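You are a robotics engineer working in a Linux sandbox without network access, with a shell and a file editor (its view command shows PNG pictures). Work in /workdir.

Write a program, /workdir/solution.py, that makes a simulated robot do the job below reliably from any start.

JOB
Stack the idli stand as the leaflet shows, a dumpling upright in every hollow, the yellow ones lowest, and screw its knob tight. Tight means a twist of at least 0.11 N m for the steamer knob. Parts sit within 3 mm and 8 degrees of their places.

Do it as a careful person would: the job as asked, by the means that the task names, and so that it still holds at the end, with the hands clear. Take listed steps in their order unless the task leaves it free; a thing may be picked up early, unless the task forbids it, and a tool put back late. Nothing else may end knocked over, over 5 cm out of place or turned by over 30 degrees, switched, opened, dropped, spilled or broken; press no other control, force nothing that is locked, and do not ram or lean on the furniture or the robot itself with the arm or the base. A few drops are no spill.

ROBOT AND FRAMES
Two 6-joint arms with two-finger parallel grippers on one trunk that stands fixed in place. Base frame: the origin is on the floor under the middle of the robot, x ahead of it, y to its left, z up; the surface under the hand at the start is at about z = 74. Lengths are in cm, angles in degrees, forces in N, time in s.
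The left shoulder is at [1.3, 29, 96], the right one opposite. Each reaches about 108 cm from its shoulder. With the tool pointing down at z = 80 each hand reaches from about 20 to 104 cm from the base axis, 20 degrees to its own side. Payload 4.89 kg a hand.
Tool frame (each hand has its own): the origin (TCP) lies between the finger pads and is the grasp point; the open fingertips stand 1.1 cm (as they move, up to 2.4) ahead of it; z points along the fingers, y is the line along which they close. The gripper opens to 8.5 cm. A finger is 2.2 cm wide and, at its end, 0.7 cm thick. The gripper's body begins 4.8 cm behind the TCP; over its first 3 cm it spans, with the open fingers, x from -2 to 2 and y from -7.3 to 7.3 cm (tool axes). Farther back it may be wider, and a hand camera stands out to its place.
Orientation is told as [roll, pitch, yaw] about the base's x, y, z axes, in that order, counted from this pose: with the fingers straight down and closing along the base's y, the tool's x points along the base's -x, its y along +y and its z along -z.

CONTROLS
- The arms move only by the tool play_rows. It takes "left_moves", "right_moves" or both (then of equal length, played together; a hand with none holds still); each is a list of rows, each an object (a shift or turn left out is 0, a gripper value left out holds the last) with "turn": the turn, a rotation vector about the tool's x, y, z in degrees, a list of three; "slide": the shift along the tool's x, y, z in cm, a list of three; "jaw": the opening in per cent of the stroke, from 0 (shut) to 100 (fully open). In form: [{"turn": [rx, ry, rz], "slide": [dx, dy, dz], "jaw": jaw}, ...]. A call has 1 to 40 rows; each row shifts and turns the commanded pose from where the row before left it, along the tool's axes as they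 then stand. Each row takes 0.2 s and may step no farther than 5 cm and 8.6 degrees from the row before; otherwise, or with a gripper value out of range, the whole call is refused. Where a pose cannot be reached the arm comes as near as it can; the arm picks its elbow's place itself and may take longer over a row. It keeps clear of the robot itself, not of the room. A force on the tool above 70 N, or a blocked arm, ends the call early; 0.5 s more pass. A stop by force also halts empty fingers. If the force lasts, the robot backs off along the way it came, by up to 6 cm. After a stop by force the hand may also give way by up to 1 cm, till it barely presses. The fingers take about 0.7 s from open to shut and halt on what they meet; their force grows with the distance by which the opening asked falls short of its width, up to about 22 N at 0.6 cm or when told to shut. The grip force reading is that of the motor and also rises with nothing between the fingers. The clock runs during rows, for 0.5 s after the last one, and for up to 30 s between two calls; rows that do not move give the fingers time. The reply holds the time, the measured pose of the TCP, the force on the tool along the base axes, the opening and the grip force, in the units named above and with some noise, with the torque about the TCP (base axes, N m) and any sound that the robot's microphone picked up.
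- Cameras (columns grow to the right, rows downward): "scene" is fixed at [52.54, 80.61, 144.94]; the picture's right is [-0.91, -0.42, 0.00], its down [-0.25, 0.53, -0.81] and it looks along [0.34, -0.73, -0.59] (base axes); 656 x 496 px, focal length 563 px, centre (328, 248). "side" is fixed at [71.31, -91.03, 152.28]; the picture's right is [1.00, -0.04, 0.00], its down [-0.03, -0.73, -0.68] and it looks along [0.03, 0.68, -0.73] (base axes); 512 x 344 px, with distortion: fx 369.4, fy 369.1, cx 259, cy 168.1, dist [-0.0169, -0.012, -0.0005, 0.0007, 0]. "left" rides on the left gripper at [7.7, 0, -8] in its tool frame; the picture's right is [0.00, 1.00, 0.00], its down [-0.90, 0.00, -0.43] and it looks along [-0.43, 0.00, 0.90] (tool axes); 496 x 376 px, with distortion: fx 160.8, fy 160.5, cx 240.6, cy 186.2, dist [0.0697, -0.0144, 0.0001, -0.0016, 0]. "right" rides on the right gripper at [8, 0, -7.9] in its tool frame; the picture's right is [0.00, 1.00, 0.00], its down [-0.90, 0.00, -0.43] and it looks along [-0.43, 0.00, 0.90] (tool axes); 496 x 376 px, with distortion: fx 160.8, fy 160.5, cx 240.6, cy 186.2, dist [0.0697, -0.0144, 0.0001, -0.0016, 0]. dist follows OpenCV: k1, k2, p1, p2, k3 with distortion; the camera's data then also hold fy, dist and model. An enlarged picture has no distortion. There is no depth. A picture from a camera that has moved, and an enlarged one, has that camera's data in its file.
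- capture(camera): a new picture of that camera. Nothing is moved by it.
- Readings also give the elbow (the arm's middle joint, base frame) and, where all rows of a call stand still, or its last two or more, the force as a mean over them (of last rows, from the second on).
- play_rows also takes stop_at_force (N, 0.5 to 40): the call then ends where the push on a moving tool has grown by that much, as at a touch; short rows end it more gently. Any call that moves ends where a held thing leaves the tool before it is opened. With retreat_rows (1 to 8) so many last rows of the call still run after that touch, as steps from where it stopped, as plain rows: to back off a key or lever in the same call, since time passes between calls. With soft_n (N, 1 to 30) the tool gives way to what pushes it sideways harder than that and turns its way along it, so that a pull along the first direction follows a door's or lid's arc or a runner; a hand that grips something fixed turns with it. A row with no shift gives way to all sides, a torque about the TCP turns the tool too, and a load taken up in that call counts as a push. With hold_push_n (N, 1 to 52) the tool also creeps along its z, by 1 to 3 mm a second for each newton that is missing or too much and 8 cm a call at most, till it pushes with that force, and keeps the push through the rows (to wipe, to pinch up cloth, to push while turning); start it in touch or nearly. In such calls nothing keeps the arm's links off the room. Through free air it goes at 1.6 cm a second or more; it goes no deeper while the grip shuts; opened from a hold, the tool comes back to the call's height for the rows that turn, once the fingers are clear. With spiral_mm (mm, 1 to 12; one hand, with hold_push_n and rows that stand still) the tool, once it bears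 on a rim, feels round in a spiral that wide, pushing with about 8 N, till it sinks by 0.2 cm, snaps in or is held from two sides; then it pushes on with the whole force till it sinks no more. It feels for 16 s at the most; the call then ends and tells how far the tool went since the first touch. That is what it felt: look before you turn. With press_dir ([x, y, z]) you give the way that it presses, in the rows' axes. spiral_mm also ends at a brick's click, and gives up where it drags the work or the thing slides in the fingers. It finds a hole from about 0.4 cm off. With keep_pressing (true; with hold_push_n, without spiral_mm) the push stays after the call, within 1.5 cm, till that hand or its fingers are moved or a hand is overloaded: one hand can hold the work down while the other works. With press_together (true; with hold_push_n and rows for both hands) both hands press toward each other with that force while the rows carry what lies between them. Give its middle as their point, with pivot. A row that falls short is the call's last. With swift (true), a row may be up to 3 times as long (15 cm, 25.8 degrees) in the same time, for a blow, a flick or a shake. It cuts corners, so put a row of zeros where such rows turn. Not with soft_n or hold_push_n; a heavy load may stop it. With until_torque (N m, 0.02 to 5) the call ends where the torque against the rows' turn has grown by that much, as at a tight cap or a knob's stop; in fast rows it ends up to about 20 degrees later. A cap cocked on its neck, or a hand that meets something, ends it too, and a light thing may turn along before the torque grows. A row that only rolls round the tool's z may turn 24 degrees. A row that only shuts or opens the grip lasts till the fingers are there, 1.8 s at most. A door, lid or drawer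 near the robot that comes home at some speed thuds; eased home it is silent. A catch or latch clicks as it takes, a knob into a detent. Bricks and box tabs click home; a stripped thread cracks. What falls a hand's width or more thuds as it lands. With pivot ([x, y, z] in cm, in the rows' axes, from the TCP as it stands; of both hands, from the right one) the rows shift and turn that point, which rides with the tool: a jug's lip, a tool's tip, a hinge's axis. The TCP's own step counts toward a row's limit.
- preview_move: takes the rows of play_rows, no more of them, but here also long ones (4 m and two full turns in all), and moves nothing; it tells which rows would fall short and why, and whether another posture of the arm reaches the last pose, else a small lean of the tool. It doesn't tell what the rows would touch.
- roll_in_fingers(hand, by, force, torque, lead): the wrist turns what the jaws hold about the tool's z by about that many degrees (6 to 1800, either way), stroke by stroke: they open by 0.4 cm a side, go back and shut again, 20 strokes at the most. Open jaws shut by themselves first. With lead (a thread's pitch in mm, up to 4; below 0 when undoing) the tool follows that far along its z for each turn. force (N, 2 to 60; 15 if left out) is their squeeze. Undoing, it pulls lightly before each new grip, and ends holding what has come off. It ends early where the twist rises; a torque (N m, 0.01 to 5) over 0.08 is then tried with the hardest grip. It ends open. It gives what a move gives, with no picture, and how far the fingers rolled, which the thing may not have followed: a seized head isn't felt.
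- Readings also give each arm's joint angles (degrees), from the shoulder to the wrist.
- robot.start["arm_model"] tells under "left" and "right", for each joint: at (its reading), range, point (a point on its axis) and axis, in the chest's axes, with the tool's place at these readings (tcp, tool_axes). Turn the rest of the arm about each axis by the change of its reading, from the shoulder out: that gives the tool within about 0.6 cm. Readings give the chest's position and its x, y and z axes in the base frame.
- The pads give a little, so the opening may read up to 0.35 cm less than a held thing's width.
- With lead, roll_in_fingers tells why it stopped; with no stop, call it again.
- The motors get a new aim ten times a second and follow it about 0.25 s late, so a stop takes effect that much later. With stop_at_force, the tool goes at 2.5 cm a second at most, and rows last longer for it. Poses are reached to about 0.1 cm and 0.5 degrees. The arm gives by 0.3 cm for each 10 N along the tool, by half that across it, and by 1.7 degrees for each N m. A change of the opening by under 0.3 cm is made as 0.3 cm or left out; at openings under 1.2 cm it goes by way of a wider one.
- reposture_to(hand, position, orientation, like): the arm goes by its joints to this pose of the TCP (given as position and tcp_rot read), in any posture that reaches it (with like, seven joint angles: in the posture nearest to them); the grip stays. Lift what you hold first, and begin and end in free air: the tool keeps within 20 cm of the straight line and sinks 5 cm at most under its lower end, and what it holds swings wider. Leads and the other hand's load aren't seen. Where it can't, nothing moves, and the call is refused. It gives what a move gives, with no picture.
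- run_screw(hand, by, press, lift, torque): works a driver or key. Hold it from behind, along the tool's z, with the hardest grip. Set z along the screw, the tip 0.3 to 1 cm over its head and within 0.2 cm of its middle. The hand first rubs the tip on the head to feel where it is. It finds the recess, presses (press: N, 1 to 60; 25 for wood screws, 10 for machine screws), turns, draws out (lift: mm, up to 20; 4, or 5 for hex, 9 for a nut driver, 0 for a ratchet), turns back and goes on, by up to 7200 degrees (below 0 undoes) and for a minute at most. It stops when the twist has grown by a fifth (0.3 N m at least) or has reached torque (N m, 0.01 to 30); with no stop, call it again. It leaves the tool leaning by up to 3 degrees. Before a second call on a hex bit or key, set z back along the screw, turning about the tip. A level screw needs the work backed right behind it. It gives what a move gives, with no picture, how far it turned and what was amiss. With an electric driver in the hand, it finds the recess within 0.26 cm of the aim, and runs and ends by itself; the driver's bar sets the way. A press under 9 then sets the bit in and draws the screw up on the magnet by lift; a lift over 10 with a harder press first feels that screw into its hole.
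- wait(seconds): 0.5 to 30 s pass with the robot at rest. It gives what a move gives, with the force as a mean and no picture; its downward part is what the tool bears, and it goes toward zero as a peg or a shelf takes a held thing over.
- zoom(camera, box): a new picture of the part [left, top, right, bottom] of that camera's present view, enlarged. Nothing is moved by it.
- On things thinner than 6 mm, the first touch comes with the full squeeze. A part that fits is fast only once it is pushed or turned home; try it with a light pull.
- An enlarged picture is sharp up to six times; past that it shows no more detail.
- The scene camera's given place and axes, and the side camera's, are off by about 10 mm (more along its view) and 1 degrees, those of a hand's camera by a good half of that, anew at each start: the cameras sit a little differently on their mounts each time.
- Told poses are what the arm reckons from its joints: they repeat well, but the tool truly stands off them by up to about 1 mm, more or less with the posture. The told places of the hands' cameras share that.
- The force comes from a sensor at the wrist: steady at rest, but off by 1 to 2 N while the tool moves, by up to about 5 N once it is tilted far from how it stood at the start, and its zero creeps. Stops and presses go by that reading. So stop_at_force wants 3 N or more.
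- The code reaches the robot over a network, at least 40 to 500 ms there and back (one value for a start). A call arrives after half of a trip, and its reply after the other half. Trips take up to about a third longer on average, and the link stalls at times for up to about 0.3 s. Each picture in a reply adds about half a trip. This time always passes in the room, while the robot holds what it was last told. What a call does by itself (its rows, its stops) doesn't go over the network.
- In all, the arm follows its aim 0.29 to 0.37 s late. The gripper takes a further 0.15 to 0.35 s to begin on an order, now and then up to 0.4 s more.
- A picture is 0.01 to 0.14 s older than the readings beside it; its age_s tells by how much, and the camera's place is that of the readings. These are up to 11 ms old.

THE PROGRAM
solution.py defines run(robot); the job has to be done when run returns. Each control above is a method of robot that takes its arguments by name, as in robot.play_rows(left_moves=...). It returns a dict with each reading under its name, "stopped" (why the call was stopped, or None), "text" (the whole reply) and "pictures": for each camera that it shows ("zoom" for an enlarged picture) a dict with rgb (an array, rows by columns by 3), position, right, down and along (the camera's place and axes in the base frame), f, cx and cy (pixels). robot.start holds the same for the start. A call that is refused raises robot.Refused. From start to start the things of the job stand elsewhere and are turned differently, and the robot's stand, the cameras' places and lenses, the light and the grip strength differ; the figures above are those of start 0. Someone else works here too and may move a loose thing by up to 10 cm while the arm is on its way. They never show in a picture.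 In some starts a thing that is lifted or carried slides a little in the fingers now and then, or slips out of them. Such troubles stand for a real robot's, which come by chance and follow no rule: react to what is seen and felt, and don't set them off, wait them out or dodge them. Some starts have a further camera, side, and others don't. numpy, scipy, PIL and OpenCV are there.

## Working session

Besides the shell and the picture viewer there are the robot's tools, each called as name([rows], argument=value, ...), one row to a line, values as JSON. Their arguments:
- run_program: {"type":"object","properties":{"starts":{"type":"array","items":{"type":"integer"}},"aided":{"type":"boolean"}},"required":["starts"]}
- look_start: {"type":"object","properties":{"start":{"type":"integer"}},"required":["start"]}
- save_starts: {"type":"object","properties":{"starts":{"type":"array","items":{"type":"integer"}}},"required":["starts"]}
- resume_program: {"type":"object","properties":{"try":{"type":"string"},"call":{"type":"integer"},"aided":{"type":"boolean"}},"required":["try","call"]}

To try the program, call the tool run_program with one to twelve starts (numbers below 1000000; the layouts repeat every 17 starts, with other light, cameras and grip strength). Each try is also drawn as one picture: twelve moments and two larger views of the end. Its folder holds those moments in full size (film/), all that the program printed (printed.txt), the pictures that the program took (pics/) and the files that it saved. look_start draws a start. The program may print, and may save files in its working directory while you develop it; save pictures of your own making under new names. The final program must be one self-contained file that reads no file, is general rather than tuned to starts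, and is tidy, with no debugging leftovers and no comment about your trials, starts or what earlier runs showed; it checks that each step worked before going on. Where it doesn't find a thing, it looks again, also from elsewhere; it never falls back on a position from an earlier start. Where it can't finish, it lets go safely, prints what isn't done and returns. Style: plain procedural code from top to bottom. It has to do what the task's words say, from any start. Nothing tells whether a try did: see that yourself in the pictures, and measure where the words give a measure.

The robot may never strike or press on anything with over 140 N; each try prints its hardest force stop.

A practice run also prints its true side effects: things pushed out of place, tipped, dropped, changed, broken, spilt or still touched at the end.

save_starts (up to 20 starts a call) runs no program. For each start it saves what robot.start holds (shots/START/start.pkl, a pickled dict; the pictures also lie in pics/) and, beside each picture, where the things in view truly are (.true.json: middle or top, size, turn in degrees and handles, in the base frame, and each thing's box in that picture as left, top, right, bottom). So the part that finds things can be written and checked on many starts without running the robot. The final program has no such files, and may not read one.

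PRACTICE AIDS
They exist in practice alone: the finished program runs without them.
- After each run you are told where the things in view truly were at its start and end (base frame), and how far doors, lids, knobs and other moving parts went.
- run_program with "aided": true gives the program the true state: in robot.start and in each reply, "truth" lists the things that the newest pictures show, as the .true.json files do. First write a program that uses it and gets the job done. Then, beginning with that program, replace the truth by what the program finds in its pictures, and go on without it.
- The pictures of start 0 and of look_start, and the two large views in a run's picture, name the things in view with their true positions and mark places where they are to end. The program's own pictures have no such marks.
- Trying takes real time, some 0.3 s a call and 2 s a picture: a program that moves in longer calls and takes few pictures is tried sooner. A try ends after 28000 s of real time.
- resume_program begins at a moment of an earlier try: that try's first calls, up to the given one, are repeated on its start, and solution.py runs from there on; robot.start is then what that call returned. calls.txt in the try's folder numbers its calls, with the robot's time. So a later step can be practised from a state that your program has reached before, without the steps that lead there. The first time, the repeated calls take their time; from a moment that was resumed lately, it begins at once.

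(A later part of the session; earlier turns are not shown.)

```bash
cd /workdir; cat src/75_stand.py src/80_rims.py
```

```text
# ---------------------------------------------------------------- the stand

def see_stand(hand):
    """Whether a hand's camera sees the stand where it was known to be. Notes where it is."""
    radius, height = (PLATE_RADIUS, S["tiers"][-1]["deck"] + RIM_HEIGHT) if S["tiers"] else (FOOT_RADIUS, 0.2)
    rim = at_height(S["foot"]["at"], height)
    for reach, cell in ((1.5, 0.06), (12.0, 0.1)):
        view = look(hand, rim, radius + reach)
        place, score = rings(view, frame(rim), [radius], reach, cell)
        trace(view, "stand", place - rim, score)
        if score > 0.4:
            S["foot"]["at"] = place
            return span(place, rim) < 1.5
    return False


def see_tip(hand):
    """The rod's tip as a hand's camera sees it from where it is."""
    tip = at_height(S["foot"]["at"], ROD_HEIGHT)
    view = look(hand, tip, 1.0)
    place, score = rings(view, frame(tip), [TIP_RADIUS, ROD_RADIUS], 0.3, 0.0125)
    trace(view, "tip", place - tip, score)
    return place if score > 0.3 else tip


def over_stand(hand, height=ROD_HEIGHT + 22, other_poses=()):
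    """Takes a hand's camera over the rod, clear of the other arm at some poses, and notes where the stand is."""
    for _ in range(3):
        foot = S["foot"]["at"]
        away = heading(bearing(foot - other_poses[0][:3, 3])) if other_poses else np.zeros(3)
        for off in (3, 5, 7, 9, 12):
            pose = viewpoint(hand, at_height(foot, ROD_HEIGHT - 4), at_height(foot + off * away, height), 6, other_poses=other_poses)
            if pose is not None:
                break
        else:
            raise Failed("the %s hand cannot look down on the stand" % hand)
        trace(None, "over", off)
        travel(hand, pose, opening=STROKE, beside=bool(other_poses))
        if see_stand(hand):
            return
    raise Failed("the stand was not found")


def handy(place):
    """Whether a hand reaches the knob, and both reach the plates, on a stand at a place."""
    knob = min(posture(hand, tool_pose(at_height(place, ROD_HEIGHT + 5), 0, 0, 0))[0] for hand in HANDS)
    rims = [at_height(place + PLATE_RADIUS * heading(bearing(S["shoulder"][hand] - place)), ROD_HEIGHT + 5) for hand in HANDS]
    return max([knob] + [posture(hand, tool_pose(rim, 0, 0, 0))[0] + 1 for hand, rim in zip(HANDS, rims)]) < FULL_REACH - 0.3


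def crowding(place):
    """The loose things that would be in the way of a stand at a place."""
    reach = {"plate": 2 * PLATE_RADIUS + 0.3, "spacer": PLATE_RADIUS + 1.3}
    return [thing for thing in S["things"]
            if thing is not S["foot"] and span(thing["at"], place) < reach.get(thing["kind"], PLATE_RADIUS + 1.8)]


def home_for_foot():
    """The place nearest to the foot where the stand is in reach and has room."""
    foot, choices = S["foot"]["at"], []
    for shift in itertools.product(np.arange(-20.0, 8), np.arange(-16.0, 17), [0.0]):
        place = at_height(foot + shift, 0.2)
        rim = place + (FOOT_RADIUS + 0.5) * np.array([heading(a) for a in range(0, 360, 15)])
        if handy(place) and board_gap(rim).min() > -0.5 and charted(S["top"], rim).all() and leaflet_gap(rim).min() > 3:
            near = {thing["kind"] + str(id(thing)) for a in (0, 90, 180, 270) for thing in crowding(place + 0.7 * heading(a))}
            choices.append((span(place, foot) + sum(60 if name.startswith("plate") else 6 for name in near), place))
    if not choices:
        raise Failed("there is no place in reach for the stand")
    return min(choices, key=lambda choice: choice[0])[1]


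def move_foot(place):
    """Takes the bare foot by its rod and carries it low over the table to a place."""
    hand, point = hands_for(S["foot"]["at"])[0], (0, 0, 1.5)
    over_stand(hand)
    grip = at_height(see_tip(hand), 10)
    shift = at_height(place, 10) - grip
    pose = best_pose(hand, [pose for pose in all_round(grip, LEAN, point) if reachable(hand, shifted(pose, shift))], 3.0, S["foot"])
    if pose is None:
        raise Failed("there is no room to grip the rod")
    travel(hand, raised(pose), opening=3.0)
    if not see_stand(hand) or span(S["foot"]["at"], grip) > 0.6:
        raise Failed("the foot has moved")
    touch_free(hand, pose)
    set_jaw(hand, 0.0)
    try:
        move(hand, [shifted(pose, 0.5 * UP), shifted(pose, shift + 0.5 * UP)], 0.6)
        follow(hand, [shifted(pose, shift)], 0.25, stop_at_force=5.0)
    finally:
        S["foot"]["at"] = apply(pose_of(hand), point)
        let_go(hand, 3.0, 8 * UP)


def settle_stand():
    """Sees to it that the stand is in reach of both hands and that nothing stands where the plates go."""
    for _ in range(8):
        over_stand(hands_for(S["foot"]["at"])[0])
        place = S["foot"]["at"] if handy(S["foot"]["at"]) else home_for_foot()
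        near = [thing for thing in crowding(place) if thing["kind"] != "plate"]
        trace(None, "settle", S["foot"]["at"], place, [(t["kind"], t["at"]) for t in near])
        S["home"] = place
        if near:
            hand = hands_for(near[0]["at"])[0]
            scan(hand, near[0]["at"])
            if any(near[0] is thing for thing in crowding(place)):
                examine(hand, near[0])
                rehouse(near[0])
        elif handy(S["foot"]["at"]):
            return
        else:
            move_foot(place)
    raise Failed("no room could be made for the stand")


# ---------------------------------------------------------------- spacers

def thread_spacer(shape):
    """Threads a spacer on the rod and lets it down on the stack."""
    height, above = SPACER_HEIGHT[shape], SPACER_HEIGHT[shape] - WAIST[shape]
    low = max(S["stack"] + WAIST[shape] + 0.3, ROD_HEIGHT - 9.3)
    hand = fetch("spacer", shape, (LEAN, 50), at_height(S["foot"]["at"], low - WAIST[shape]), "rod")
    held = S["held"][hand]
    for _ in range(3):
        end = best_pose(hand, all_round(at_height(S["foot"]["at"], low), held["pitch"], held["point"]), 3.0, "rod", least=-0.5)
        if end is None:
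            raise Failed("there is no room to put the spacer on the rod")
        hover = shifted(end, (ROD_HEIGHT + WAIST[shape] + 1.5 - low) * UP)
        carry(hand, shifted(hover, 2.6 * heading(bearing(-hover[:3, 2]))))
        if see_stand(hand):
            break
    else:
        raise Failed("the stand was not found")
    tip, top = see_tip(hand), apply(pose_of(hand), held["point"]) + above * UP
    view = look(hand, top, 1.6)
    found = [spacer_top(view, onto_plane(view, project(view, top), top - sunk * UP), 0.5) for sunk in np.arange(0, 1.3, 0.3)]
    trace(view, "spacer held", np.array([f[1] for f in found]), found[0][0] - top)
    top, score = max(found, key=lambda pair: pair[1])
    check_grip(hand)
    if score < 0.3:
        raise Failed("the spacer is not seen in the hand")
    hover = shifted(S["aim"][hand], tip - top + (height + 0.5) * UP)
    move(hand, [shifted(hover, 0.7 * UP), hover], 1.5)
    save_quiet(look(hand, tip, 1.5), "hover")
    if follow(hand, [shifted(hover, -1.7 * UP)], 0.3, stop_at_force=4.0):
        note(hand, S["robot"].play_rows(**{hand + "_moves": [{}, {}]}, hold_push_n=6, spiral_mm=4,
                                        press_dir=(-S["aim"][hand][2, :3]).tolist()))
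        trace(None, "spiral", S["reply"]["text"][:300])
        if pose_of(hand)[2, 3] > hover[2, 3] - 1.0:
            raise Failed("the spacer did not go on the rod")
    follow(hand, [shifted(S["aim"][hand], (end[2, 3] - S["aim"][hand][2, 3]) * UP)], 1.0, stop_at_force=6.0)
    let_go(hand, 3.0, -3.5 * S["aim"][hand][:3, 2])


def spacer_is_on(shape):
    """Whether a spacer lies on the stack, seen at a slant. Notes the stack's new height."""
    hand = hands_for(S["foot"]["at"])[0]
    over_stand(hand)
    top = at_height(S["foot"]["at"], S["stack"] + SPACER_HEIGHT[shape])
    eye = at_height(top + 16 * heading(bearing(S["shoulder"][hand] - top)), ROD_HEIGHT + 20)
    view = go_and_see(hand, top, eye, 3, pitches=(0, 20, -15))
    score = view and rings(view, frame(top), [SPACER_RADIUS - 0.02], 0.3, 0.02)[1]
    trace(view, "spacer on", score, rings(view, frame(top - SPACER_HEIGHT[shape] * UP), [SPACER_RADIUS - 0.02], 0.3, 0.02)[1])
    if not score or score < 0.35:
        return False
    S["stack"] += SPACER_HEIGHT[shape]
    return True


# ---------------------------------------------------------------- plates

def rim_pose(middle, way, side, lean):
    """The pose that grips a level plate's rim at a bearing from its middle, the camera to one side or the other."""
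    grip = middle + (PLATE_RADIUS - 0.125) * heading(way) + RIM_GRIP_HEIGHT * UP
    return tool_pose(grip, -side * lean, 0, way - 90 * side, (0, 0, fingertip(0.5) - 0.58))


def strain(hand, pose):
    """How hard a pose is for an arm; infinite if it is out of reach."""
    stretch, twist, _, _ = posture(hand, pose)
    return 6 * max(0, stretch - 75) + max(0, abs(twist) - 140) if reachable(hand, pose) else np.inf


def rim_grips(hand, plate, thing):
    """The pose to take a plate and the plate's yaw on the stand, such that there is room at both ends. Or None.

    A gripped plate may settle at any lean to the fingers, so the stand has to be in reach for the least and the most.
    """
    low, high = (at_height(S["foot"]["at"], height) for height in (S["stack"] + DECK_THICKNESS, ROD_HEIGHT + 2.5))
    yaw, home, choices = bearing(plate[:3, 0]), bearing(S["shoulder"][hand] - low), []
    finals = S["tiers"][0]["yaw"] + np.arange(0, 360, 90) if S["tiers"] else yaw + np.arange(0, 360, 30)
    for side, final, corner in itertools.product((1, -1), finals, np.arange(0, 360, 22.5)):
        if abs(wrap(final + corner - home)) < 80:
            pose = rim_pose(plate[:3, 3], yaw + corner, side, RIM_LEAN)
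            cost = strain(hand, pose) + max(strain(hand, rim_pose(high, final + corner, side, lean)) for lean in (3, 29))
            cost += abs(wrap(final + corner - home)) / 2 + abs(wrap(final - yaw)) / 4
            choices += [(cost, pose, side, final, corner)] if cost < np.inf else []
    for enough in (0.8, 0.3):
        for _, pose, side, final, corner in sorted(choices, key=lambda choice: choice[0]):
            ends = [rim_pose(low, final + corner, side, lean) for lean in (3, 29)]
            if min(clearance(hand, end, 2.0, "rod") for end in ends) > 0.3 and room_for(hand, pose, 2.0, thing) > enough:
                return pose, final
    return None


def take_plate():
    """Picks up a plate by its rim. Returns the hand and the plate's yaw on the stand."""
    thing, _ = find("plate")
    for hand in sorted(HANDS, key=lambda hand: span(S["shoulder"][hand], thing["at"]) - (10 if hand == "left" else 0)):
        middle = at_height(thing["at"], DECK_HEIGHT)
        view = go_and_see(hand, middle, at_height(middle, 34), PLATE_RADIUS + 1)
        plate = view and plate_pose(view, frame(middle), 2.0)
        if plate is None:
            continue
        plate = frame(onto_plane(view, project(view, plate[:3, 3]), middle), bearing(plate[:3, 0]) * UP)
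        grip = rim_grips(hand, plate, thing)
        trace(view, "plate", plate[:3, 3], bearing(plate[:3, 0]), grip and grip[1])
        if grip is not None:
            break
    else:
        raise Failed("a plate cannot be gripped")
    pose, yaw = grip
    travel(hand, pose @ frame((0, 0, -3.0)), opening=2.0)
    view = look(hand, plate[:3, 3], PLATE_RADIUS)
    seen = plate_pose(view, plate, 0.8, turns=[-3, 0, 3])
    trace(view, "before grip", None if seen is None else seen[:3, 3] - plate[:3, 3])
    if seen is None:
        raise Failed("the plate has moved")
    touch_free(hand, shifted(pose, seen[:3, 3] - plate[:3, 3]))
    set_jaw(hand, 0.0)
    S["held"][hand] = {"shape": "plate", "pose": np.linalg.inv(pose_of(hand)) @ seen, "from": seen}
    drop_from_list(thing)
    lift(hand, 3.5, 1.0)
    plate_in_hand(hand)
    return hand, yaw


def plate_in_hand(hand):
    """Sees anew how the held plate lies in the fingers, and returns its pose."""
    check_grip(hand)
    held, tips = S["held"][hand]["pose"], np.array([0, 0, fingertip(0.5)])
    view = look(hand, apply(pose_of(hand), held[:3, 3]), PLATE_RADIUS)
    for rolls, turns in (([0], [0]), (range(-12, 13, 3), range(-9, 10, 3))):
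        seen, score = track_plate(view, [view["tool"] @ frame(tips, (hinge, roll, 0)) @ frame(-tips) @ held @ frame(turn=turn * UP)
                                         for hinge in range(-30, 31, 2) for roll in rolls for turn in turns])
        change = np.linalg.inv(view["tool"] @ held) @ seen
        trace(view, "in hand", score, change[:3, 3], turn_of(change), opening_of(hand), reading(hand, "grasp_force"))
        if score > 0.48:
            S["held"][hand]["pose"] = held = np.linalg.inv(view["tool"]) @ seen
            S["load"][hand] = apply(held, [PLATE_RADIUS * ring / 6 * heading(way) - DECK_HEIGHT * UP
                                           for ring in range(1, 7) for way in range(0, 360, 60 // ring)])
            return seen
    raise Failed("the plate is not seen in the hand")


def holding(hand, place, yaw):
    """The pose of the tool that has the held plate level at a place."""
    return frame(place, yaw * UP) @ np.linalg.inv(S["held"][hand]["pose"])


def put_plate_back(hand):
    """Lays the held plate down where it was taken from."""
    plate = S["held"][hand]["from"]
    carry(hand, holding(hand, plate[:3, 3] + 3 * UP, bearing(plate[:3, 0])), 1.7)
    follow(hand, [holding(hand, plate[:3, 3], bearing(plate[:3, 0]))], 0.5, stop_at_force=6.0)
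    let_go(hand, 2.0, -3.5 * S["aim"][hand][:3, 2])


def centre_plate(hand, tip, yaw):
    """Brings the held plate's hole over the rod's tip, as the other hand's camera sees both."""
    hover = tip + 1.0 * UP
    carry(hand, holding(hand, hover + 2 * UP, yaw), 1.7)
    plate_in_hand(hand)
    move(hand, [holding(hand, hover, yaw)], 1.0)
    for _ in range(4):
        plate = pose_of(hand) @ S["held"][hand]["pose"]
        view = look(other_hand(hand), plate[:3, 3], PLATE_RADIUS - 1)
        shifts = itertools.product(np.arange(-0.6, 0.7, 0.15), np.arange(-0.6, 0.7, 0.15), [0])
        seen, score = track_plate(view, [shifted(plate, shift) for shift in shifts], 0.05)
        hole = onto_plane(view, project(view, seen[:3, 3]), plate[:3, 3])
        trace(view, "watch", score, hole - tip, seen[2, 3] - plate[2, 3], turn_of(np.linalg.inv(plate) @ seen))
        if score < 0.4:
            raise Failed("the plate is not seen over the rod")
        if span(hole, tip) < 0.04:
            return
        move(hand, [shifted(S["aim"][hand], (tip - hole) * [1, 1, 0])])


def thread_plate():
    """Threads a plate on the rod while the other hand watches from above, and lets it down on the stack."""
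    hand, yaw = take_plate()
    for _ in range(4):
        hover = holding(hand, at_height(S["foot"]["at"], ROD_HEIGHT + 2.5), yaw)
        over_stand(other_hand(hand), ROD_HEIGHT + 27, [hover, raised(hover), S["aim"][hand]])
        if span(holding(hand, S["foot"]["at"], yaw)[:3, 3], hover[:3, 3]) > 1.5:
            park(other_hand(hand))
            continue
        tip = see_tip(other_hand(hand))
        centre_plate(hand, tip, yaw)
        stopped = follow(hand, [shifted(S["aim"][hand], -2.7 * UP)], 0.3, stop_at_force=4.0)
        if not stopped and plate_in_hand(hand)[2, 3] < tip[2] - 0.9:
            break
        lift(hand, 4.0, 1.0)
        carry(hand, shifted(hover, 13 * heading(bearing(hover[:3, 3] - tip))), 1.7)
    else:
        raise Failed("the plate did not go on the rod")
    park(other_hand(hand))
    deck = at_height(plate_in_hand(hand)[:3, 3], S["stack"] + DECK_THICKNESS + 0.05)
    follow(hand, [holding(hand, deck + 2.5 * UP, yaw), holding(hand, deck, yaw)], 0.5, stop_at_force=6.0)
    trace(None, "plate down", plate_in_hand(hand)[:3, 3] - deck)
    let_go(hand, 2.0, -3.5 * S["aim"][hand][:3, 2])


def top_plate(view, deck, yaws):
    """The pose of the plate that lies on the stand at a height, or None."""
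    middle = at_height(S["foot"]["at"], deck)
    shifts = list(itertools.product((-0.25, 0, 0.25), (-0.25, 0, 0.25), [0]))
    seen, score = track_plate(view, [frame(middle + shift, yaw * UP) for yaw in yaws for shift in shifts], 0.02)
    trace(view, "top plate", score, seen[:3, 3] - middle, bearing(seen[:3, 0]), tilt_of(seen[:3, 2]))
    if score < 0.4 or abs(seen[2, 3] - middle[2]) > 1.0:
        return None
    return shifted(seen, onto_plane(view, project(view, seen[:3, 3]), middle) - seen[:3, 3])


def plate_is_on():
    """Whether a new plate lies on the stack. Notes it as a tier."""
    hand, deck = hands_for(S["foot"]["at"])[0], S["stack"] + DECK_THICKNESS
    middle = at_height(S["foot"]["at"], deck)
    view = go_and_see(hand, middle, at_height(middle, ROD_HEIGHT + 22), PLATE_RADIUS + 1)
    plate = view and top_plate(view, deck, range(0, 90, 2))
    if plate is None:
        return False
    S["tiers"].append({"deck": deck, "yaw": bearing(plate[:3, 0]), "filled": []})
    S["stack"] = deck
    return True


# ---------------------------------------------------------------- dumplings

def see_top_plate(hand):
    """A picture of the top plate from where the hand is, and that plate's pose."""
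    tier = S["tiers"][-1]
    for turns in (range(-6, 7, 2), range(-44, 45, 2)):
        view = look(hand, at_height(S["foot"]["at"], tier["deck"]), PLATE_RADIUS)
        plate = top_plate(view, tier["deck"], tier["yaw"] + np.array(turns))
        if plate is not None:
            tier["yaw"], S["foot"]["at"] = bearing(plate[:3, 0]), plate[:3, 3]
            return view, plate
        see_stand(hand)
    raise Failed("the plate on the stand is not seen")


def seat(plate, index, shape):
    """Where the middle of a dumpling lies that sits in a hollow of a plate."""
    return apply(plate, HOLLOW_OFFSET * heading(45 + 90 * index) + (WAIST[shape] - HOLLOW_DEPTH) * UP)


def dumpling_in_hand(hand):
    """The middle of the held dumpling, which the fingers press a little flat, seen from straight above."""
    check_grip(hand)
    held, closing = S["held"][hand], pose_of(hand)[:3, 1]
    middle = apply(pose_of(hand), held["point"] * [1, 0, 1])
    flat = 1 - opening_of(hand) / WIDTH[held["shape"]]
    view = look(hand, middle, 3.4)
    seen, score = silhouette(view, held["shape"], middle, UP, 0.9, squash=(1 + 0.2 * flat) * np.eye(3) - 1.2 * flat * np.outer(closing, closing))
    trace(view, "held dumpling", middle, (seen - middle) @ pose_of(hand)[:3, :3], score, opening_of(hand), reading(hand, "grasp_force"))
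    return seen if score > 0.35 else middle


def set_dumpling(kind, index):
    """Fetches a dumpling and sets it into a hollow of the top plate."""
    hand = fetch(kind, kind, (LEAN, 50), hollow(index), "hollow")
    held, opening = S["held"][hand], WIDTH[kind] + 0.4
    place = hollow(index) + (WAIST[kind] + RELEASE_HEIGHT) * UP
    pose = best_pose(hand, all_round(place, held["pitch"], held["point"]), opening, "hollow", least=0.0)
    if pose is None:
        raise Failed("there is no room to set a dumpling into its hollow")
    dumpling_in_hand(hand)
    carry(hand, shifted(pose, 4 * UP))
    _, plate = see_top_plate(hand)
    pose = shifted(S["aim"][hand], seat(plate, index, kind) + RELEASE_HEIGHT * UP - dumpling_in_hand(hand))
    move(hand, [shifted(pose, 1.5 * UP)], 1.5)
    if not follow(hand, [pose], 0.4, stop_at_force=3.5):
        follow(hand, [pose])
    check_grip(hand)
    let_go(hand, opening, 4 * UP)
    move(hand, [shifted(S["aim"][hand], 4 * UP)], opening=STROKE)
    S["hand"] = hand


def dumpling_is_in(kind, index):
    """Whether a dumpling sits upright in the middle of a hollow. Notes it."""
    hand = S["hand"]
    view, plate = see_top_plate(hand)
    middle = seat(plate, index, kind)
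    view = look(hand, middle, 3.6)
    seen, score = silhouette(view, kind, middle, UP, 1.0)
    trace(view, "set", middle, seen - middle, score)
    if score < 0.3:
        return False
    S["tiers"][-1]["filled"].append(index)
    if len(S["tiers"][-1]["filled"]) in (2, 4):
        deck = plate[:3, 3]
        save_quiet(go_and_see(hand, deck, at_height(deck, ROD_HEIGHT + 20), PLATE_RADIUS + 0.5), "tier top", plate, kind)
        for turn in (-50, 50):
            eye = deck + 24 * heading(bearing(S["shoulder"][hand] - deck) + turn) + 22 * UP
            save_quiet(go_and_see(hand, deck, eye, PLATE_RADIUS, pitches=(-15, -30, 0)), "tier side", plate, kind)
    return True


# ---------------------------------------------------------------- the knob

def screw_knob():
    """Sets the knob on the rod and screws it down."""
    hand = fetch("knob", "knob", (0,), at_height(S["foot"]["at"], ROD_HEIGHT - 2), "rod")
    held, eye = S["held"][hand], mount_of(hand)[:3, 3]
    hover = at_height(S["foot"]["at"], ROD_HEIGHT + WAIST["knob"] + 2)

    def looking(pose):
        return shifted(pose, (hover - apply(pose, eye)) * [1, 1, 0])

    pose = best_pose(hand, [pose for pose in all_round(hover, 0, held["point"]) if reachable(hand, looking(pose))], 5.0, "rod", least=0.0)
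    if pose is None:
        raise Failed("the rod is out of reach")
    carry(hand, looking(pose))
    if not see_stand(hand):
        raise Failed("the stand has moved")
    tip, middle = see_tip(hand), apply(pose_of(hand), held["point"])
    view = look(hand, middle, 3.0)
    seen, score = silhouette(view, "knob", middle, UP, 0.8)
    trace(view, "held knob", (seen - middle) @ pose[:3, :3], score, held["point"], opening_of(hand))
    pose = shifted(S["aim"][hand], tip + (WAIST["knob"] + 0.5) * UP - middle)
    move(hand, [shifted(pose, 1.5 * UP), pose], 1.5)
    save_quiet(look(hand, tip, 3), "hover")
    checkpoint("k")
    follow(hand, [shifted(pose, -1.6 * UP)], 0.2, stop_at_force=4.0)
    trace(look(hand, tip, 3), "knob down", pose_of(hand)[2, 3] - pose[2, 3] + 0.5, reading(hand, "force"))
    note(hand, S["robot"].play_rows(**{hand + "_moves": [{}, {}]}, hold_push_n=8, spiral_mm=3))
    trace(look(hand, tip, 3), "spiral", pose_of(hand)[:3, 3] - pose[:3, 3] + 0.5 * UP, S["reply"]["text"][:400])
    for _ in range(6):
        note(hand, S["robot"].roll_in_fingers(hand=hand, by=720, force=20, torque=0.16, lead=LEAD))
        trace(look(hand, tip, 8), "roll", pose_of(hand)[:3, 3] - pose[:3, 3] + 0.5 * UP, reading(hand, "torque"), S["reply"]["stopped"], S["reply"]["text"][:400])
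        if S["reply"]["stopped"]:
            break
    let_go(hand, 6.0, 6 * UP)
```

```bash
cd /workdir; cat src/95_main.py dev/dbg.py dev/full.py dev/off.py dev/show.py dev/ol.py; grep -n CHECKPOINT runs/022_start40/log.txt; tail -20 runs/022_start40/log.txt
```

```text
# ---------------------------------------------------------------- the job

def recover():
    """After a step that went wrong: puts down what the hands hold, clears them and looks the table over again."""
    for hand in HANDS:
        note(hand, S["robot"].wait(seconds=0.5))
    for hand in list(S["held"]):
        try:
            check_grip(hand)
        except Failed:
            trace(look(hand, pose_of(hand)[:3, 3], 30), "lost")
            let_go(hand, opening_of(hand) + 1.0, 3 * UP)
            continue
        park(other_hand(hand))
        if S["held"][hand]["shape"] == "plate":
            put_plate_back(hand)
        else:
            put_down(hand, free_spots(hand, 5.0) or free_spots(hand, 3.0))
    take_stock(survey_views())
    trace(None, "stock", [(t["kind"][:2], t["at"][:2].round().astype(int).tolist()) for t in S["things"]])


def see_to(name, step, check, *arguments):
    """Does a step and checks it, and goes at it again if it did not work."""
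    for attempt in range(6):
        try:
            if attempt:
                recover()
            step(*arguments)
            if check(*arguments):
                checkpoint(name.replace(" ", "_"))
                return
        except Failed as trouble:
            print("%s: %s" % (name, trouble))
            trace(None, "FAILED", name, trouble)
    raise Failed(name)


def stack_up(first=0):
    steps = [("room", settle_stand, lambda: True), ("spacer 1", thread_spacer, spacer_is_on, "short")]
    for tier, kind in enumerate(("round", "pointed", "pointed"), 1):
        steps.append(("plate %d" % tier, thread_plate, plate_is_on))
        steps += [("dumpling %d %d" % (tier, index), set_dumpling, dumpling_is_in, kind, index) for index in (0, 2, 1, 3)]
        steps.append(("spacer %d" % (tier + 1), thread_spacer, spacer_is_on, "long" if tier < 3 else "short"))
    for step in steps[first:]:
        see_to(*step)
    screw_knob()
    over_stand("right")
    park("right")


import pickle, time, os
np.set_printoptions(precision=2,suppress=True,linewidth=200,legacy='1.25')
D={'n':0,'calls':0,'log':None}
def save(view,name,**kw):
    if view is None: return
    v={k:x for k,x in view.items() if k not in('rgb','free','raw')}; v.update(kw); v['white']=S['white'][view['hand']].copy()
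    v['png']=cv2.imencode('.png',view['raw'][:,:,::-1])[1]
    pickle.dump(v,open(name+'.pkl','wb'))
def fmt(a):
    if isinstance(a,(float,np.floating)): return '%.2f'%a
    if isinstance(a,tuple): return ' '.join(fmt(x) for x in a)
    return str(a)
def trace(view,name,*args):
    D['n']+=1
    save(view,'v%03d_%s'%(D['n'],name.replace(' ','_')),args=args)
    if D['log'] is None: D['log']=open('log.txt','w')
    D['log'].write('%d c%d t%.0f %s %s\n'%(D['n'],D['calls'],S['reply'].get('time_s',0),name,fmt(args))); D['log'].flush()
def save_quiet(view,name,*args):
    D['n']+=1; save(view,'v%03d_%s'%(D['n'],name.replace(' ','_')),args=args)
class Counting:
    def __init__(s,r): s.r=r; s.start=r.start; s.Refused=r.Refused
    def __getattr__(s,n):
        f=getattr(s.r,n)
        def g(**k):
            D['calls']+=1; r=f(**k)
            if 'truth' in r: D['truth']=r['truth']
            if r.get('stopped') or 'sound' in r.get('text','').lower(): trace(None,'REPLY',n,str(r.get('stopped'))[:70],[l for l in r['text'].split('\n') if 'sound' in l.lower()],[(r.get(h+'_opening'),r.get(h+'_grasp_force'),r.get(h+'_force')) for h in HANDS])
            return r
        return g
def checkpoint(name):
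    st={k:v for k,v in S.items() if k not in('robot','reply') and not isinstance(k,tuple)}
    st['lens']={h:{k:(v if k!='rgb' else v[:,:,:1]*0) for k,v in S['robot'].start['pictures'][h].items()} for h in HANDS}
    pickle.dump((st,D['calls']),open('state_%s.pkl'%name,'wb')); trace(None,'CHECKPOINT',name)
def restore(robot,path):
    st,calls=pickle.load(open(path,'rb')); S.clear(); S.update(st); S.setdefault('held',{}); S['robot']=Counting(robot); D['calls']=calls
    S['robot'].start=dict(robot.start,pictures=st['lens']); S['reply']=S['robot'].wait(seconds=0.5)
def drift(hand):
    off=np.linalg.inv(S["aim"][hand])@pose_of(hand)
    if D.get('dl') is None: D['dl']=open('drift.txt','w')
    import sys; fr=sys._getframe(2); names=[]
    while fr and len(names)<3: names.append(fr.f_code.co_name); fr=fr.f_back
    D['dl'].write('%d %s %.2f %.2f %s %s\n'%(D['calls'],hand,np.linalg.norm(off[:3,3]),np.linalg.norm(turn_of(off)),off[:3,3],' '.join(names))); D['dl'].flush()
def run(robot):
    set_up(Counting(robot))
    try:
        get_bearings(); trace(None,'table',S['table'],S['leaflet'],len(S['things']))
        checkpoint('a')
        stack_up()
    except Failed as e:
        print('GAVE UP',e)
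import glob,pickle,sys,json,os
_src=''.join(open(f).read() for f in sorted(glob.glob('/workdir/src/*.py')))
exec(compile(_src,'src','exec'))
drift=checkpoint=trace=save_quiet=lambda *a:None
np.set_printoptions(precision=2,suppress=True,linewidth=200)
S.update(table=74.0,things=[],tiers=[],stack=1.2,load={h:np.zeros((0,3)) for h in HANDS},shoulder={'left':np.array([1.3,29,96]),'right':np.array([1.3,-29,96])})
def load(f):
    v=pickle.load(open(f,'rb')); v['raw']=cv2.imdecode(v['png'],1)[:,:,::-1]; v['rgb']=(v['raw']/v.get('white',1)).astype(np.float32); v['free']=free_of_hand(v); return v
def bgr(v): return np.ascontiguousarray(np.clip(v['rgb'],0,255).astype(np.uint8)[:,:,::-1])
def mont(ims,cols,out='/tmp/v0.png',sc=1):
    h=max(i.shape[0] for i in ims);w=max(i.shape[1] for i in ims)
    ims=[cv2.copyMakeBorder(i,0,h-i.shape[0],0,w-i.shape[1],0) for i in ims]
    while len(ims)%cols: ims.append(ims[0]*0)
    m=np.vstack([np.hstack(ims[i:i+cols]) for i in range(0,len(ims),cols)])
    if sc!=1: m=cv2.resize(m,None,fx=sc,fy=sc,interpolation=cv2.INTER_AREA if sc<1 else cv2.INTER_CUBIC)
    cv2.imwrite(out,m)
def lastrun(): return sorted(glob.glob('/workdir/runs/*'),key=os.path.getmtime)[-1]
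STARTS=(17,18,19,20,21,22,23,24,27,28,29,30)
def cload(st,name):
    v=load('/workdir/runs/009_start%d/%s.pkl'%(st,name)); err,w=pickle.load(open('/workdir/dev/cal.pkl','rb'))[st,v['hand']]
    v['camera']=v['told']@err; v['rgb']=v['rgb']/w.astype(np.float32); v['free']=free_of_hand(v); return v
def truth(st): return pickle.load(open('/workdir/runs/009_start%d/truth.pkl'%st,'rb'))
exec(open('/workdir/dev/off.py').read())
# usage: show.py RUN cols scale pattern...
run=sys.argv[1]; cols=int(sys.argv[2]); sc=float(sys.argv[3]); ims=[]
fs=sorted({f for p in sys.argv[4:] for f in glob.glob('/workdir/runs/%s/v%s.pkl'%(run,p))})
for f in fs:
    im=cv2.resize(bgr(load(f)),None,fx=sc,fy=sc,interpolation=cv2.INTER_AREA); cv2.putText(im,(f.split('/')[-2][4:].replace('start','') +' ' if '*' in run else '')+os.path.basename(f)[1:-4],(2,12),0,0.42,(0,255,0)); ims.append(im)
mont(ims,cols)
exec(open('/workdir/dev/off.py').read())
# usage: ol.py RUN cols kind pattern...
run,cols,kind=sys.argv[1],int(sys.argv[2]),sys.argv[3]; ims=[]
for f in sorted({f for p in sys.argv[4:] for f in glob.glob('/workdir/runs/%s/v%s.pkl'%(run,p))}):
    v=load(f); at=v['args'][0]; k=kind if kind!='-' else f[:-4].split('_')[-1]; w=outline(v,at,k)
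    pl=facing(v,at); rgb,valid,grid=flatten(v,pl,3.0,0.02); im=np.ascontiguousarray(np.clip(rgb*(2 if k=='knob' else 1),0,255).astype(np.uint8)[:,:,::-1])
    for p in w:
        q=apply(np.linalg.inv(pl),onto_plane(v,project(v,v['camera'][:3,3]+10*p),at,pl[:3,2])); cv2.circle(im,(int(round(q[0]*50+150)),int(round(q[1]*50+150))),1,(255,0,0),-1)
    cv2.putText(im,'%s %d %d'%(os.path.basename(f)[1:4],np.degrees(np.arccos(-pl[2,2])),len(w)),(2,12),0,0.42,(0,255,0)); ims.append(im)
mont(ims,cols)
2:2 c47 t81 CHECKPOINT a
29:31 c108 t212 CHECKPOINT room
52:47 c136 t262 CHECKPOINT spacer_1
68:63 c168 t323 CHECKPOINT plate_1
79:77 c196 t368 CHECKPOINT dumpling_1_0
102:112 c272 t505 CHECKPOINT dumpling_1_2
126:145 c363 t656 CHECKPOINT dumpling_1_1
138:163 c398 t720 CHECKPOINT dumpling_1_3
150:177 c425 t759 CHECKPOINT spacer_2
168:195 c461 t818 CHECKPOINT plate_2
185:218 c513 t916 CHECKPOINT dumpling_2_0
197:236 c548 t975 CHECKPOINT dumpling_2_2
209:251 c576 t1019 CHECKPOINT dumpling_2_1
230:281 c656 t1158 CHECKPOINT dumpling_2_3
241:294 c683 t1201 CHECKPOINT spacer_3
257:310 c715 t1262 CHECKPOINT plate_3
269:325 c743 t1306 CHECKPOINT dumpling_3_0
280:342 c777 t1359 CHECKPOINT dumpling_3_2
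291:356 c805 t1404 CHECKPOINT dumpling_3_1
302:373 c839 t1459 CHECKPOINT dumpling_3_3
313:386 c868 t1511 CHECKPOINT spacer_4
365 c822 t1433 carry [ 5  5  5  5  5  5  5  5  5  5  5  7  9 10  9 11 12 12 13 15 15 18 18 19 19 19 18 18 18]
366 c824 t1441 top plate 0.82 [-0.09  0.   -0.03] 87.26 1.00
367 c825 t1441 held dumpling [91.7  -6.49 91.63] [0.01 0.14 0.02] 0.35 3.08 2.8
368 c832 t1450 top plate 0.84 [ 0.    0.04 -0.07] 87.27 0.64
369 c833 t1450 set [91.46 -6.44 86.99] [ 0.04 -0.01 -0.  ] 0.55
373 c839 t1459 CHECKPOINT dumpling_3_3
374 c846 t1471 rests [66.18 43.91 75.64] [(0.93, 'short', 0, 1.4), (0.63, 'short', 0, 2.4), (0.58, 'long', 0, 3.2)]
376 c848 t1476 sight short [ 0.04 -0.04  0.  ] 0.94
377 c852 t1482 squeeze 0.00 1.95 27.5
378 c853 t1483 carry [ 5  5  5  5  5  5  5  5  5  5  5  5  5  5  5  5  5  5  5  5  5  5  5  5 18 18 19 19 19]
379 c855 t1491 stand [ 0.14 -0.08  0.  ] 0.67
380 c856 t1491 tip [-0.07  0.16  0.  ] 0.52
381 c857 t1491 spacer held [0.6  0.61 0.61 0.58 0.54] [ 0.08 -0.05  0.  ]
383 c863 t1500 over 3
384 c866 t1509 stand [-0.17 -0.01  0.  ] 0.97
385 c868 t1511 spacer on 0.70 0.38
386 c868 t1511 CHECKPOINT spacer_4
387 c874 t1520 rests [ 89.48 -34.93  75.64] [(0.8, 'knob', 0, 1.8), (0.6, 'knob', 180, 1.7), (0.53, 'knob', 180, 0.7)]
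389 c876 t1524 sight knob [0.05 0.09 0.  ] 0.74
390 c880 t1530 squeeze 0.00 2.88 28.5
```

View /workdir/runs/022_start40/film.png

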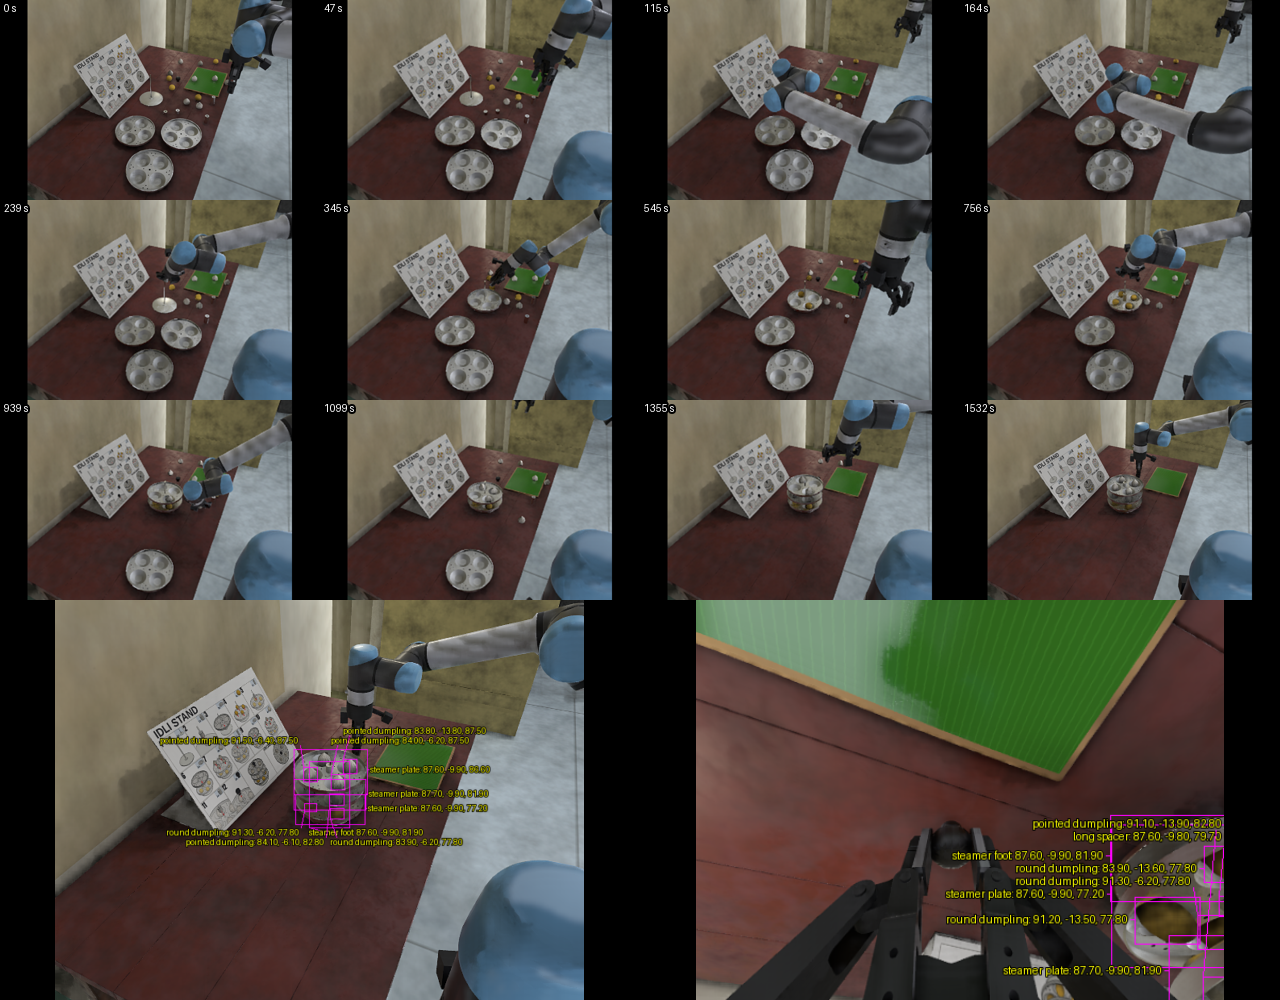

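```bash
cd /workdir; ls runs/022_start40 | grep -v '^v' ; ls runs/022_start40 | grep tier; cat dev/r3.py; cat dev/g7.py; python3 dev/show.py 022_start40 4 0.8 '*tier*'
```

```text
calls.txt
drift.txt
film
film.png
log.txt
pics
printed.txt
solution.py
state_a.pkl
state_dumpling_1_0.pkl
state_dumpling_1_1.pkl
state_dumpling_1_2.pkl
state_dumpling_1_3.pkl
state_dumpling_2_0.pkl
state_dumpling_2_1.pkl
state_dumpling_2_2.pkl
state_dumpling_2_3.pkl
state_dumpling_3_0.pkl
state_dumpling_3_1.pkl
state_dumpling_3_2.pkl
state_dumpling_3_3.pkl
state_plate_1.pkl
state_plate_2.pkl
state_plate_3.pkl
state_room.pkl
state_spacer_1.pkl
state_spacer_2.pkl
state_spacer_3.pkl
state_spacer_4.pkl
v109_tier_top.pkl
v110_tier_side.pkl
v111_tier_side.pkl
v160_tier_top.pkl
v161_tier_side.pkl
v162_tier_side.pkl
v233_tier_top.pkl
v234_tier_side.pkl
v235_tier_side.pkl
v278_tier_top.pkl
v279_tier_side.pkl
v280_tier_side.pkl
v339_tier_top.pkl
v340_tier_side.pkl
v341_tier_side.pkl
v370_tier_top.pkl
v371_tier_side.pkl
v372_tier_side.pkl
def run(robot):
    set_up(robot); hand='right'; place=np.array([62,-25,112.])
    move(hand,route(hand,tool_pose(place,0,0,0)))
    for pitch in (40,45,50,55,65,-45):
        out=[]
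        for yaw in range(-150,151,15):
            move(hand,glide(hand,S['aim'][hand],tool_pose(place,0,0,yaw)),9) if False else None
            start=tool_pose(place,0,0,yaw); goal=tool_pose(place,0,pitch,yaw)
            rows=[];last=S['aim'][hand]
            for p in (tool_pose(place,0,0,yaw/2),start,goal):
                ch=np.linalg.inv(last)@p; rows.append({'slide':ch[:3,3].tolist(),'turn':turn_of(ch).tolist()}); last=p
            t=robot.preview_move(right_moves=rows)['text']
            way=posture(hand,goal)[2]; ask=np.degrees(np.arcsin(goal[:3,2]@heading(way+90)))
            if 'every row' not in t: out.append((yaw,round(ask),t[38:130]))
        print(pitch,[o[:2] for o in out],{o[2][:70] for o in out[:1]})
    for pitch in (45,50,55,60,65):
      for yaw in (75,105,135):
        move(hand,glide(hand,S['aim'][hand],tool_pose(place,0,0,yaw)),opening=3.0)
        goal=tool_pose(place,0,pitch,yaw); follow(hand,glide(hand,S['aim'][hand],goal)); a=pose_of(hand); t0=S['reply']['time_s']
        follow(hand,[shifted(goal,7*UP)],opening=8.5); b=pose_of(hand)
        print(pitch,yaw,S['reply']['right_joint angles'][5],'%.1f %.1f %.1fs'%(np.linalg.norm(a[:3,3]-place),np.linalg.norm(b[:3,3]-place-7*UP),S['reply']['time_s']-t0),S['reply']['stopped'])
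        if abs(S['reply']['right_joint angles'][5]-90)>85 or S['reply']['right_joint angles'][5]<0: return
def rd(hand): return '%.2f/%.1f%s'%(opening_of(hand),reading(hand,'grasp_force'),'L' if S['reply']['stopped'] else '')
def inh(hand,kind,point):
    mid=apply(pose_of(hand),point); v=look(hand,mid,3.0); w=outline(v,mid,kind); e=v['camera'][:3,3]; p=e+w*((mid[2]-0.15-e[2])/w[:,2])[:,None]; y=pose_of(hand)[:3,1]; x=np.cross(y,UP)
    a,b=(p-mid)@y,(p-mid)@x; save_quiet(v,'inh')
    f=least_squares(lambda q:np.hypot(a,b-q[0])-q[1],[0,1.8],loss='soft_l1',f_scale=0.02).x
    return np.array([f[0],(e[2]-mid[2])/f[1]])
def run(robot):
    set_up(Counting(robot)); get_bearings(); log=open('g.txt','w')
    for thing in sorted(listed('round','pointed'),key=lambda t:t['at'][1])[:9]:
        kind=thing['kind']; hand='right'
        try:
            v=top_view(hand,thing); bases=[BOARD_HEIGHT if board_gap(thing['at'][None]*[1,1,0]+[0,0,S['table']+0.9])[0]<0 else 0]
            mid=at_height(thing['at'],bases[0]+WAIST[kind]); mid,sc=silhouette(v,kind,onto_plane(v,project(v,thing['at']),mid),UP,1.0); mid=onto_plane(v,project(v,mid),at_height(mid,bases[0]+WAIST[kind]))
            pose=best_pose(hand,all_round(mid,LEAN,GRIP_POINT[kind]),6.0,thing)
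            if pose is None or sc<0.6: continue
            travel(hand,shifted(pose,3.5*UP),opening=5.3); out=kind
            for o in {'round':(3.48,3.45,3.42),'pointed':(3.49,3.465,3.44)}[kind]:
                seen=sight(hand,kind,mid,UP); pose=shifted(pose,seen-mid); out+=' mv%.2f'%span(seen,mid); mid=seen; touch_free(hand,pose); point=apply(np.linalg.inv(pose_of(hand)),seen)*[1,0,1]
                w0=wid(hand,kind,seen); set_jaw(hand,o+0.33); set_jaw(hand,o); out+=' [%.2f] '%o+rd(hand); a=inh(hand,kind,point); R={'round':1.82,'pointed':1.71}[kind]
                up=shifted(pose,7*UP); follow(hand,[shifted(pose,2.5*UP),up],1.5); b=inh(hand,kind,point)
                far=tool_pose(up[:3,3]+[-8,-12,2],0,40,angles_of(hand,up)[2]+(100 if angles_of(hand,up)[2]<0 else -100))
                st=follow(hand,glide(hand,up,far,2.0)+glide(hand,far,up,2.0),2.3); c=inh(hand,kind,point); out+=' '+rd(hand)+' x %.2f %.2f z %.2f %.2f'%(b[0]-a[0],c[0]-a[0],(b[1]-a[1])*R,(c[1]-a[1])*R)
                follow(hand,[shifted(pose,1*UP)],2); follow(hand,[shifted(pose,0.2*UP)],0.5); set_jaw(hand,5.3); w=wid(hand,kind,seen); out+=' d%.2f;'%(w0[0]-w[0]); lift(hand,3.3)
        except Exception as e: out+=' '+str(e)[:50]
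        log.write(out+'\n'); log.flush(); lift(hand,6)
```

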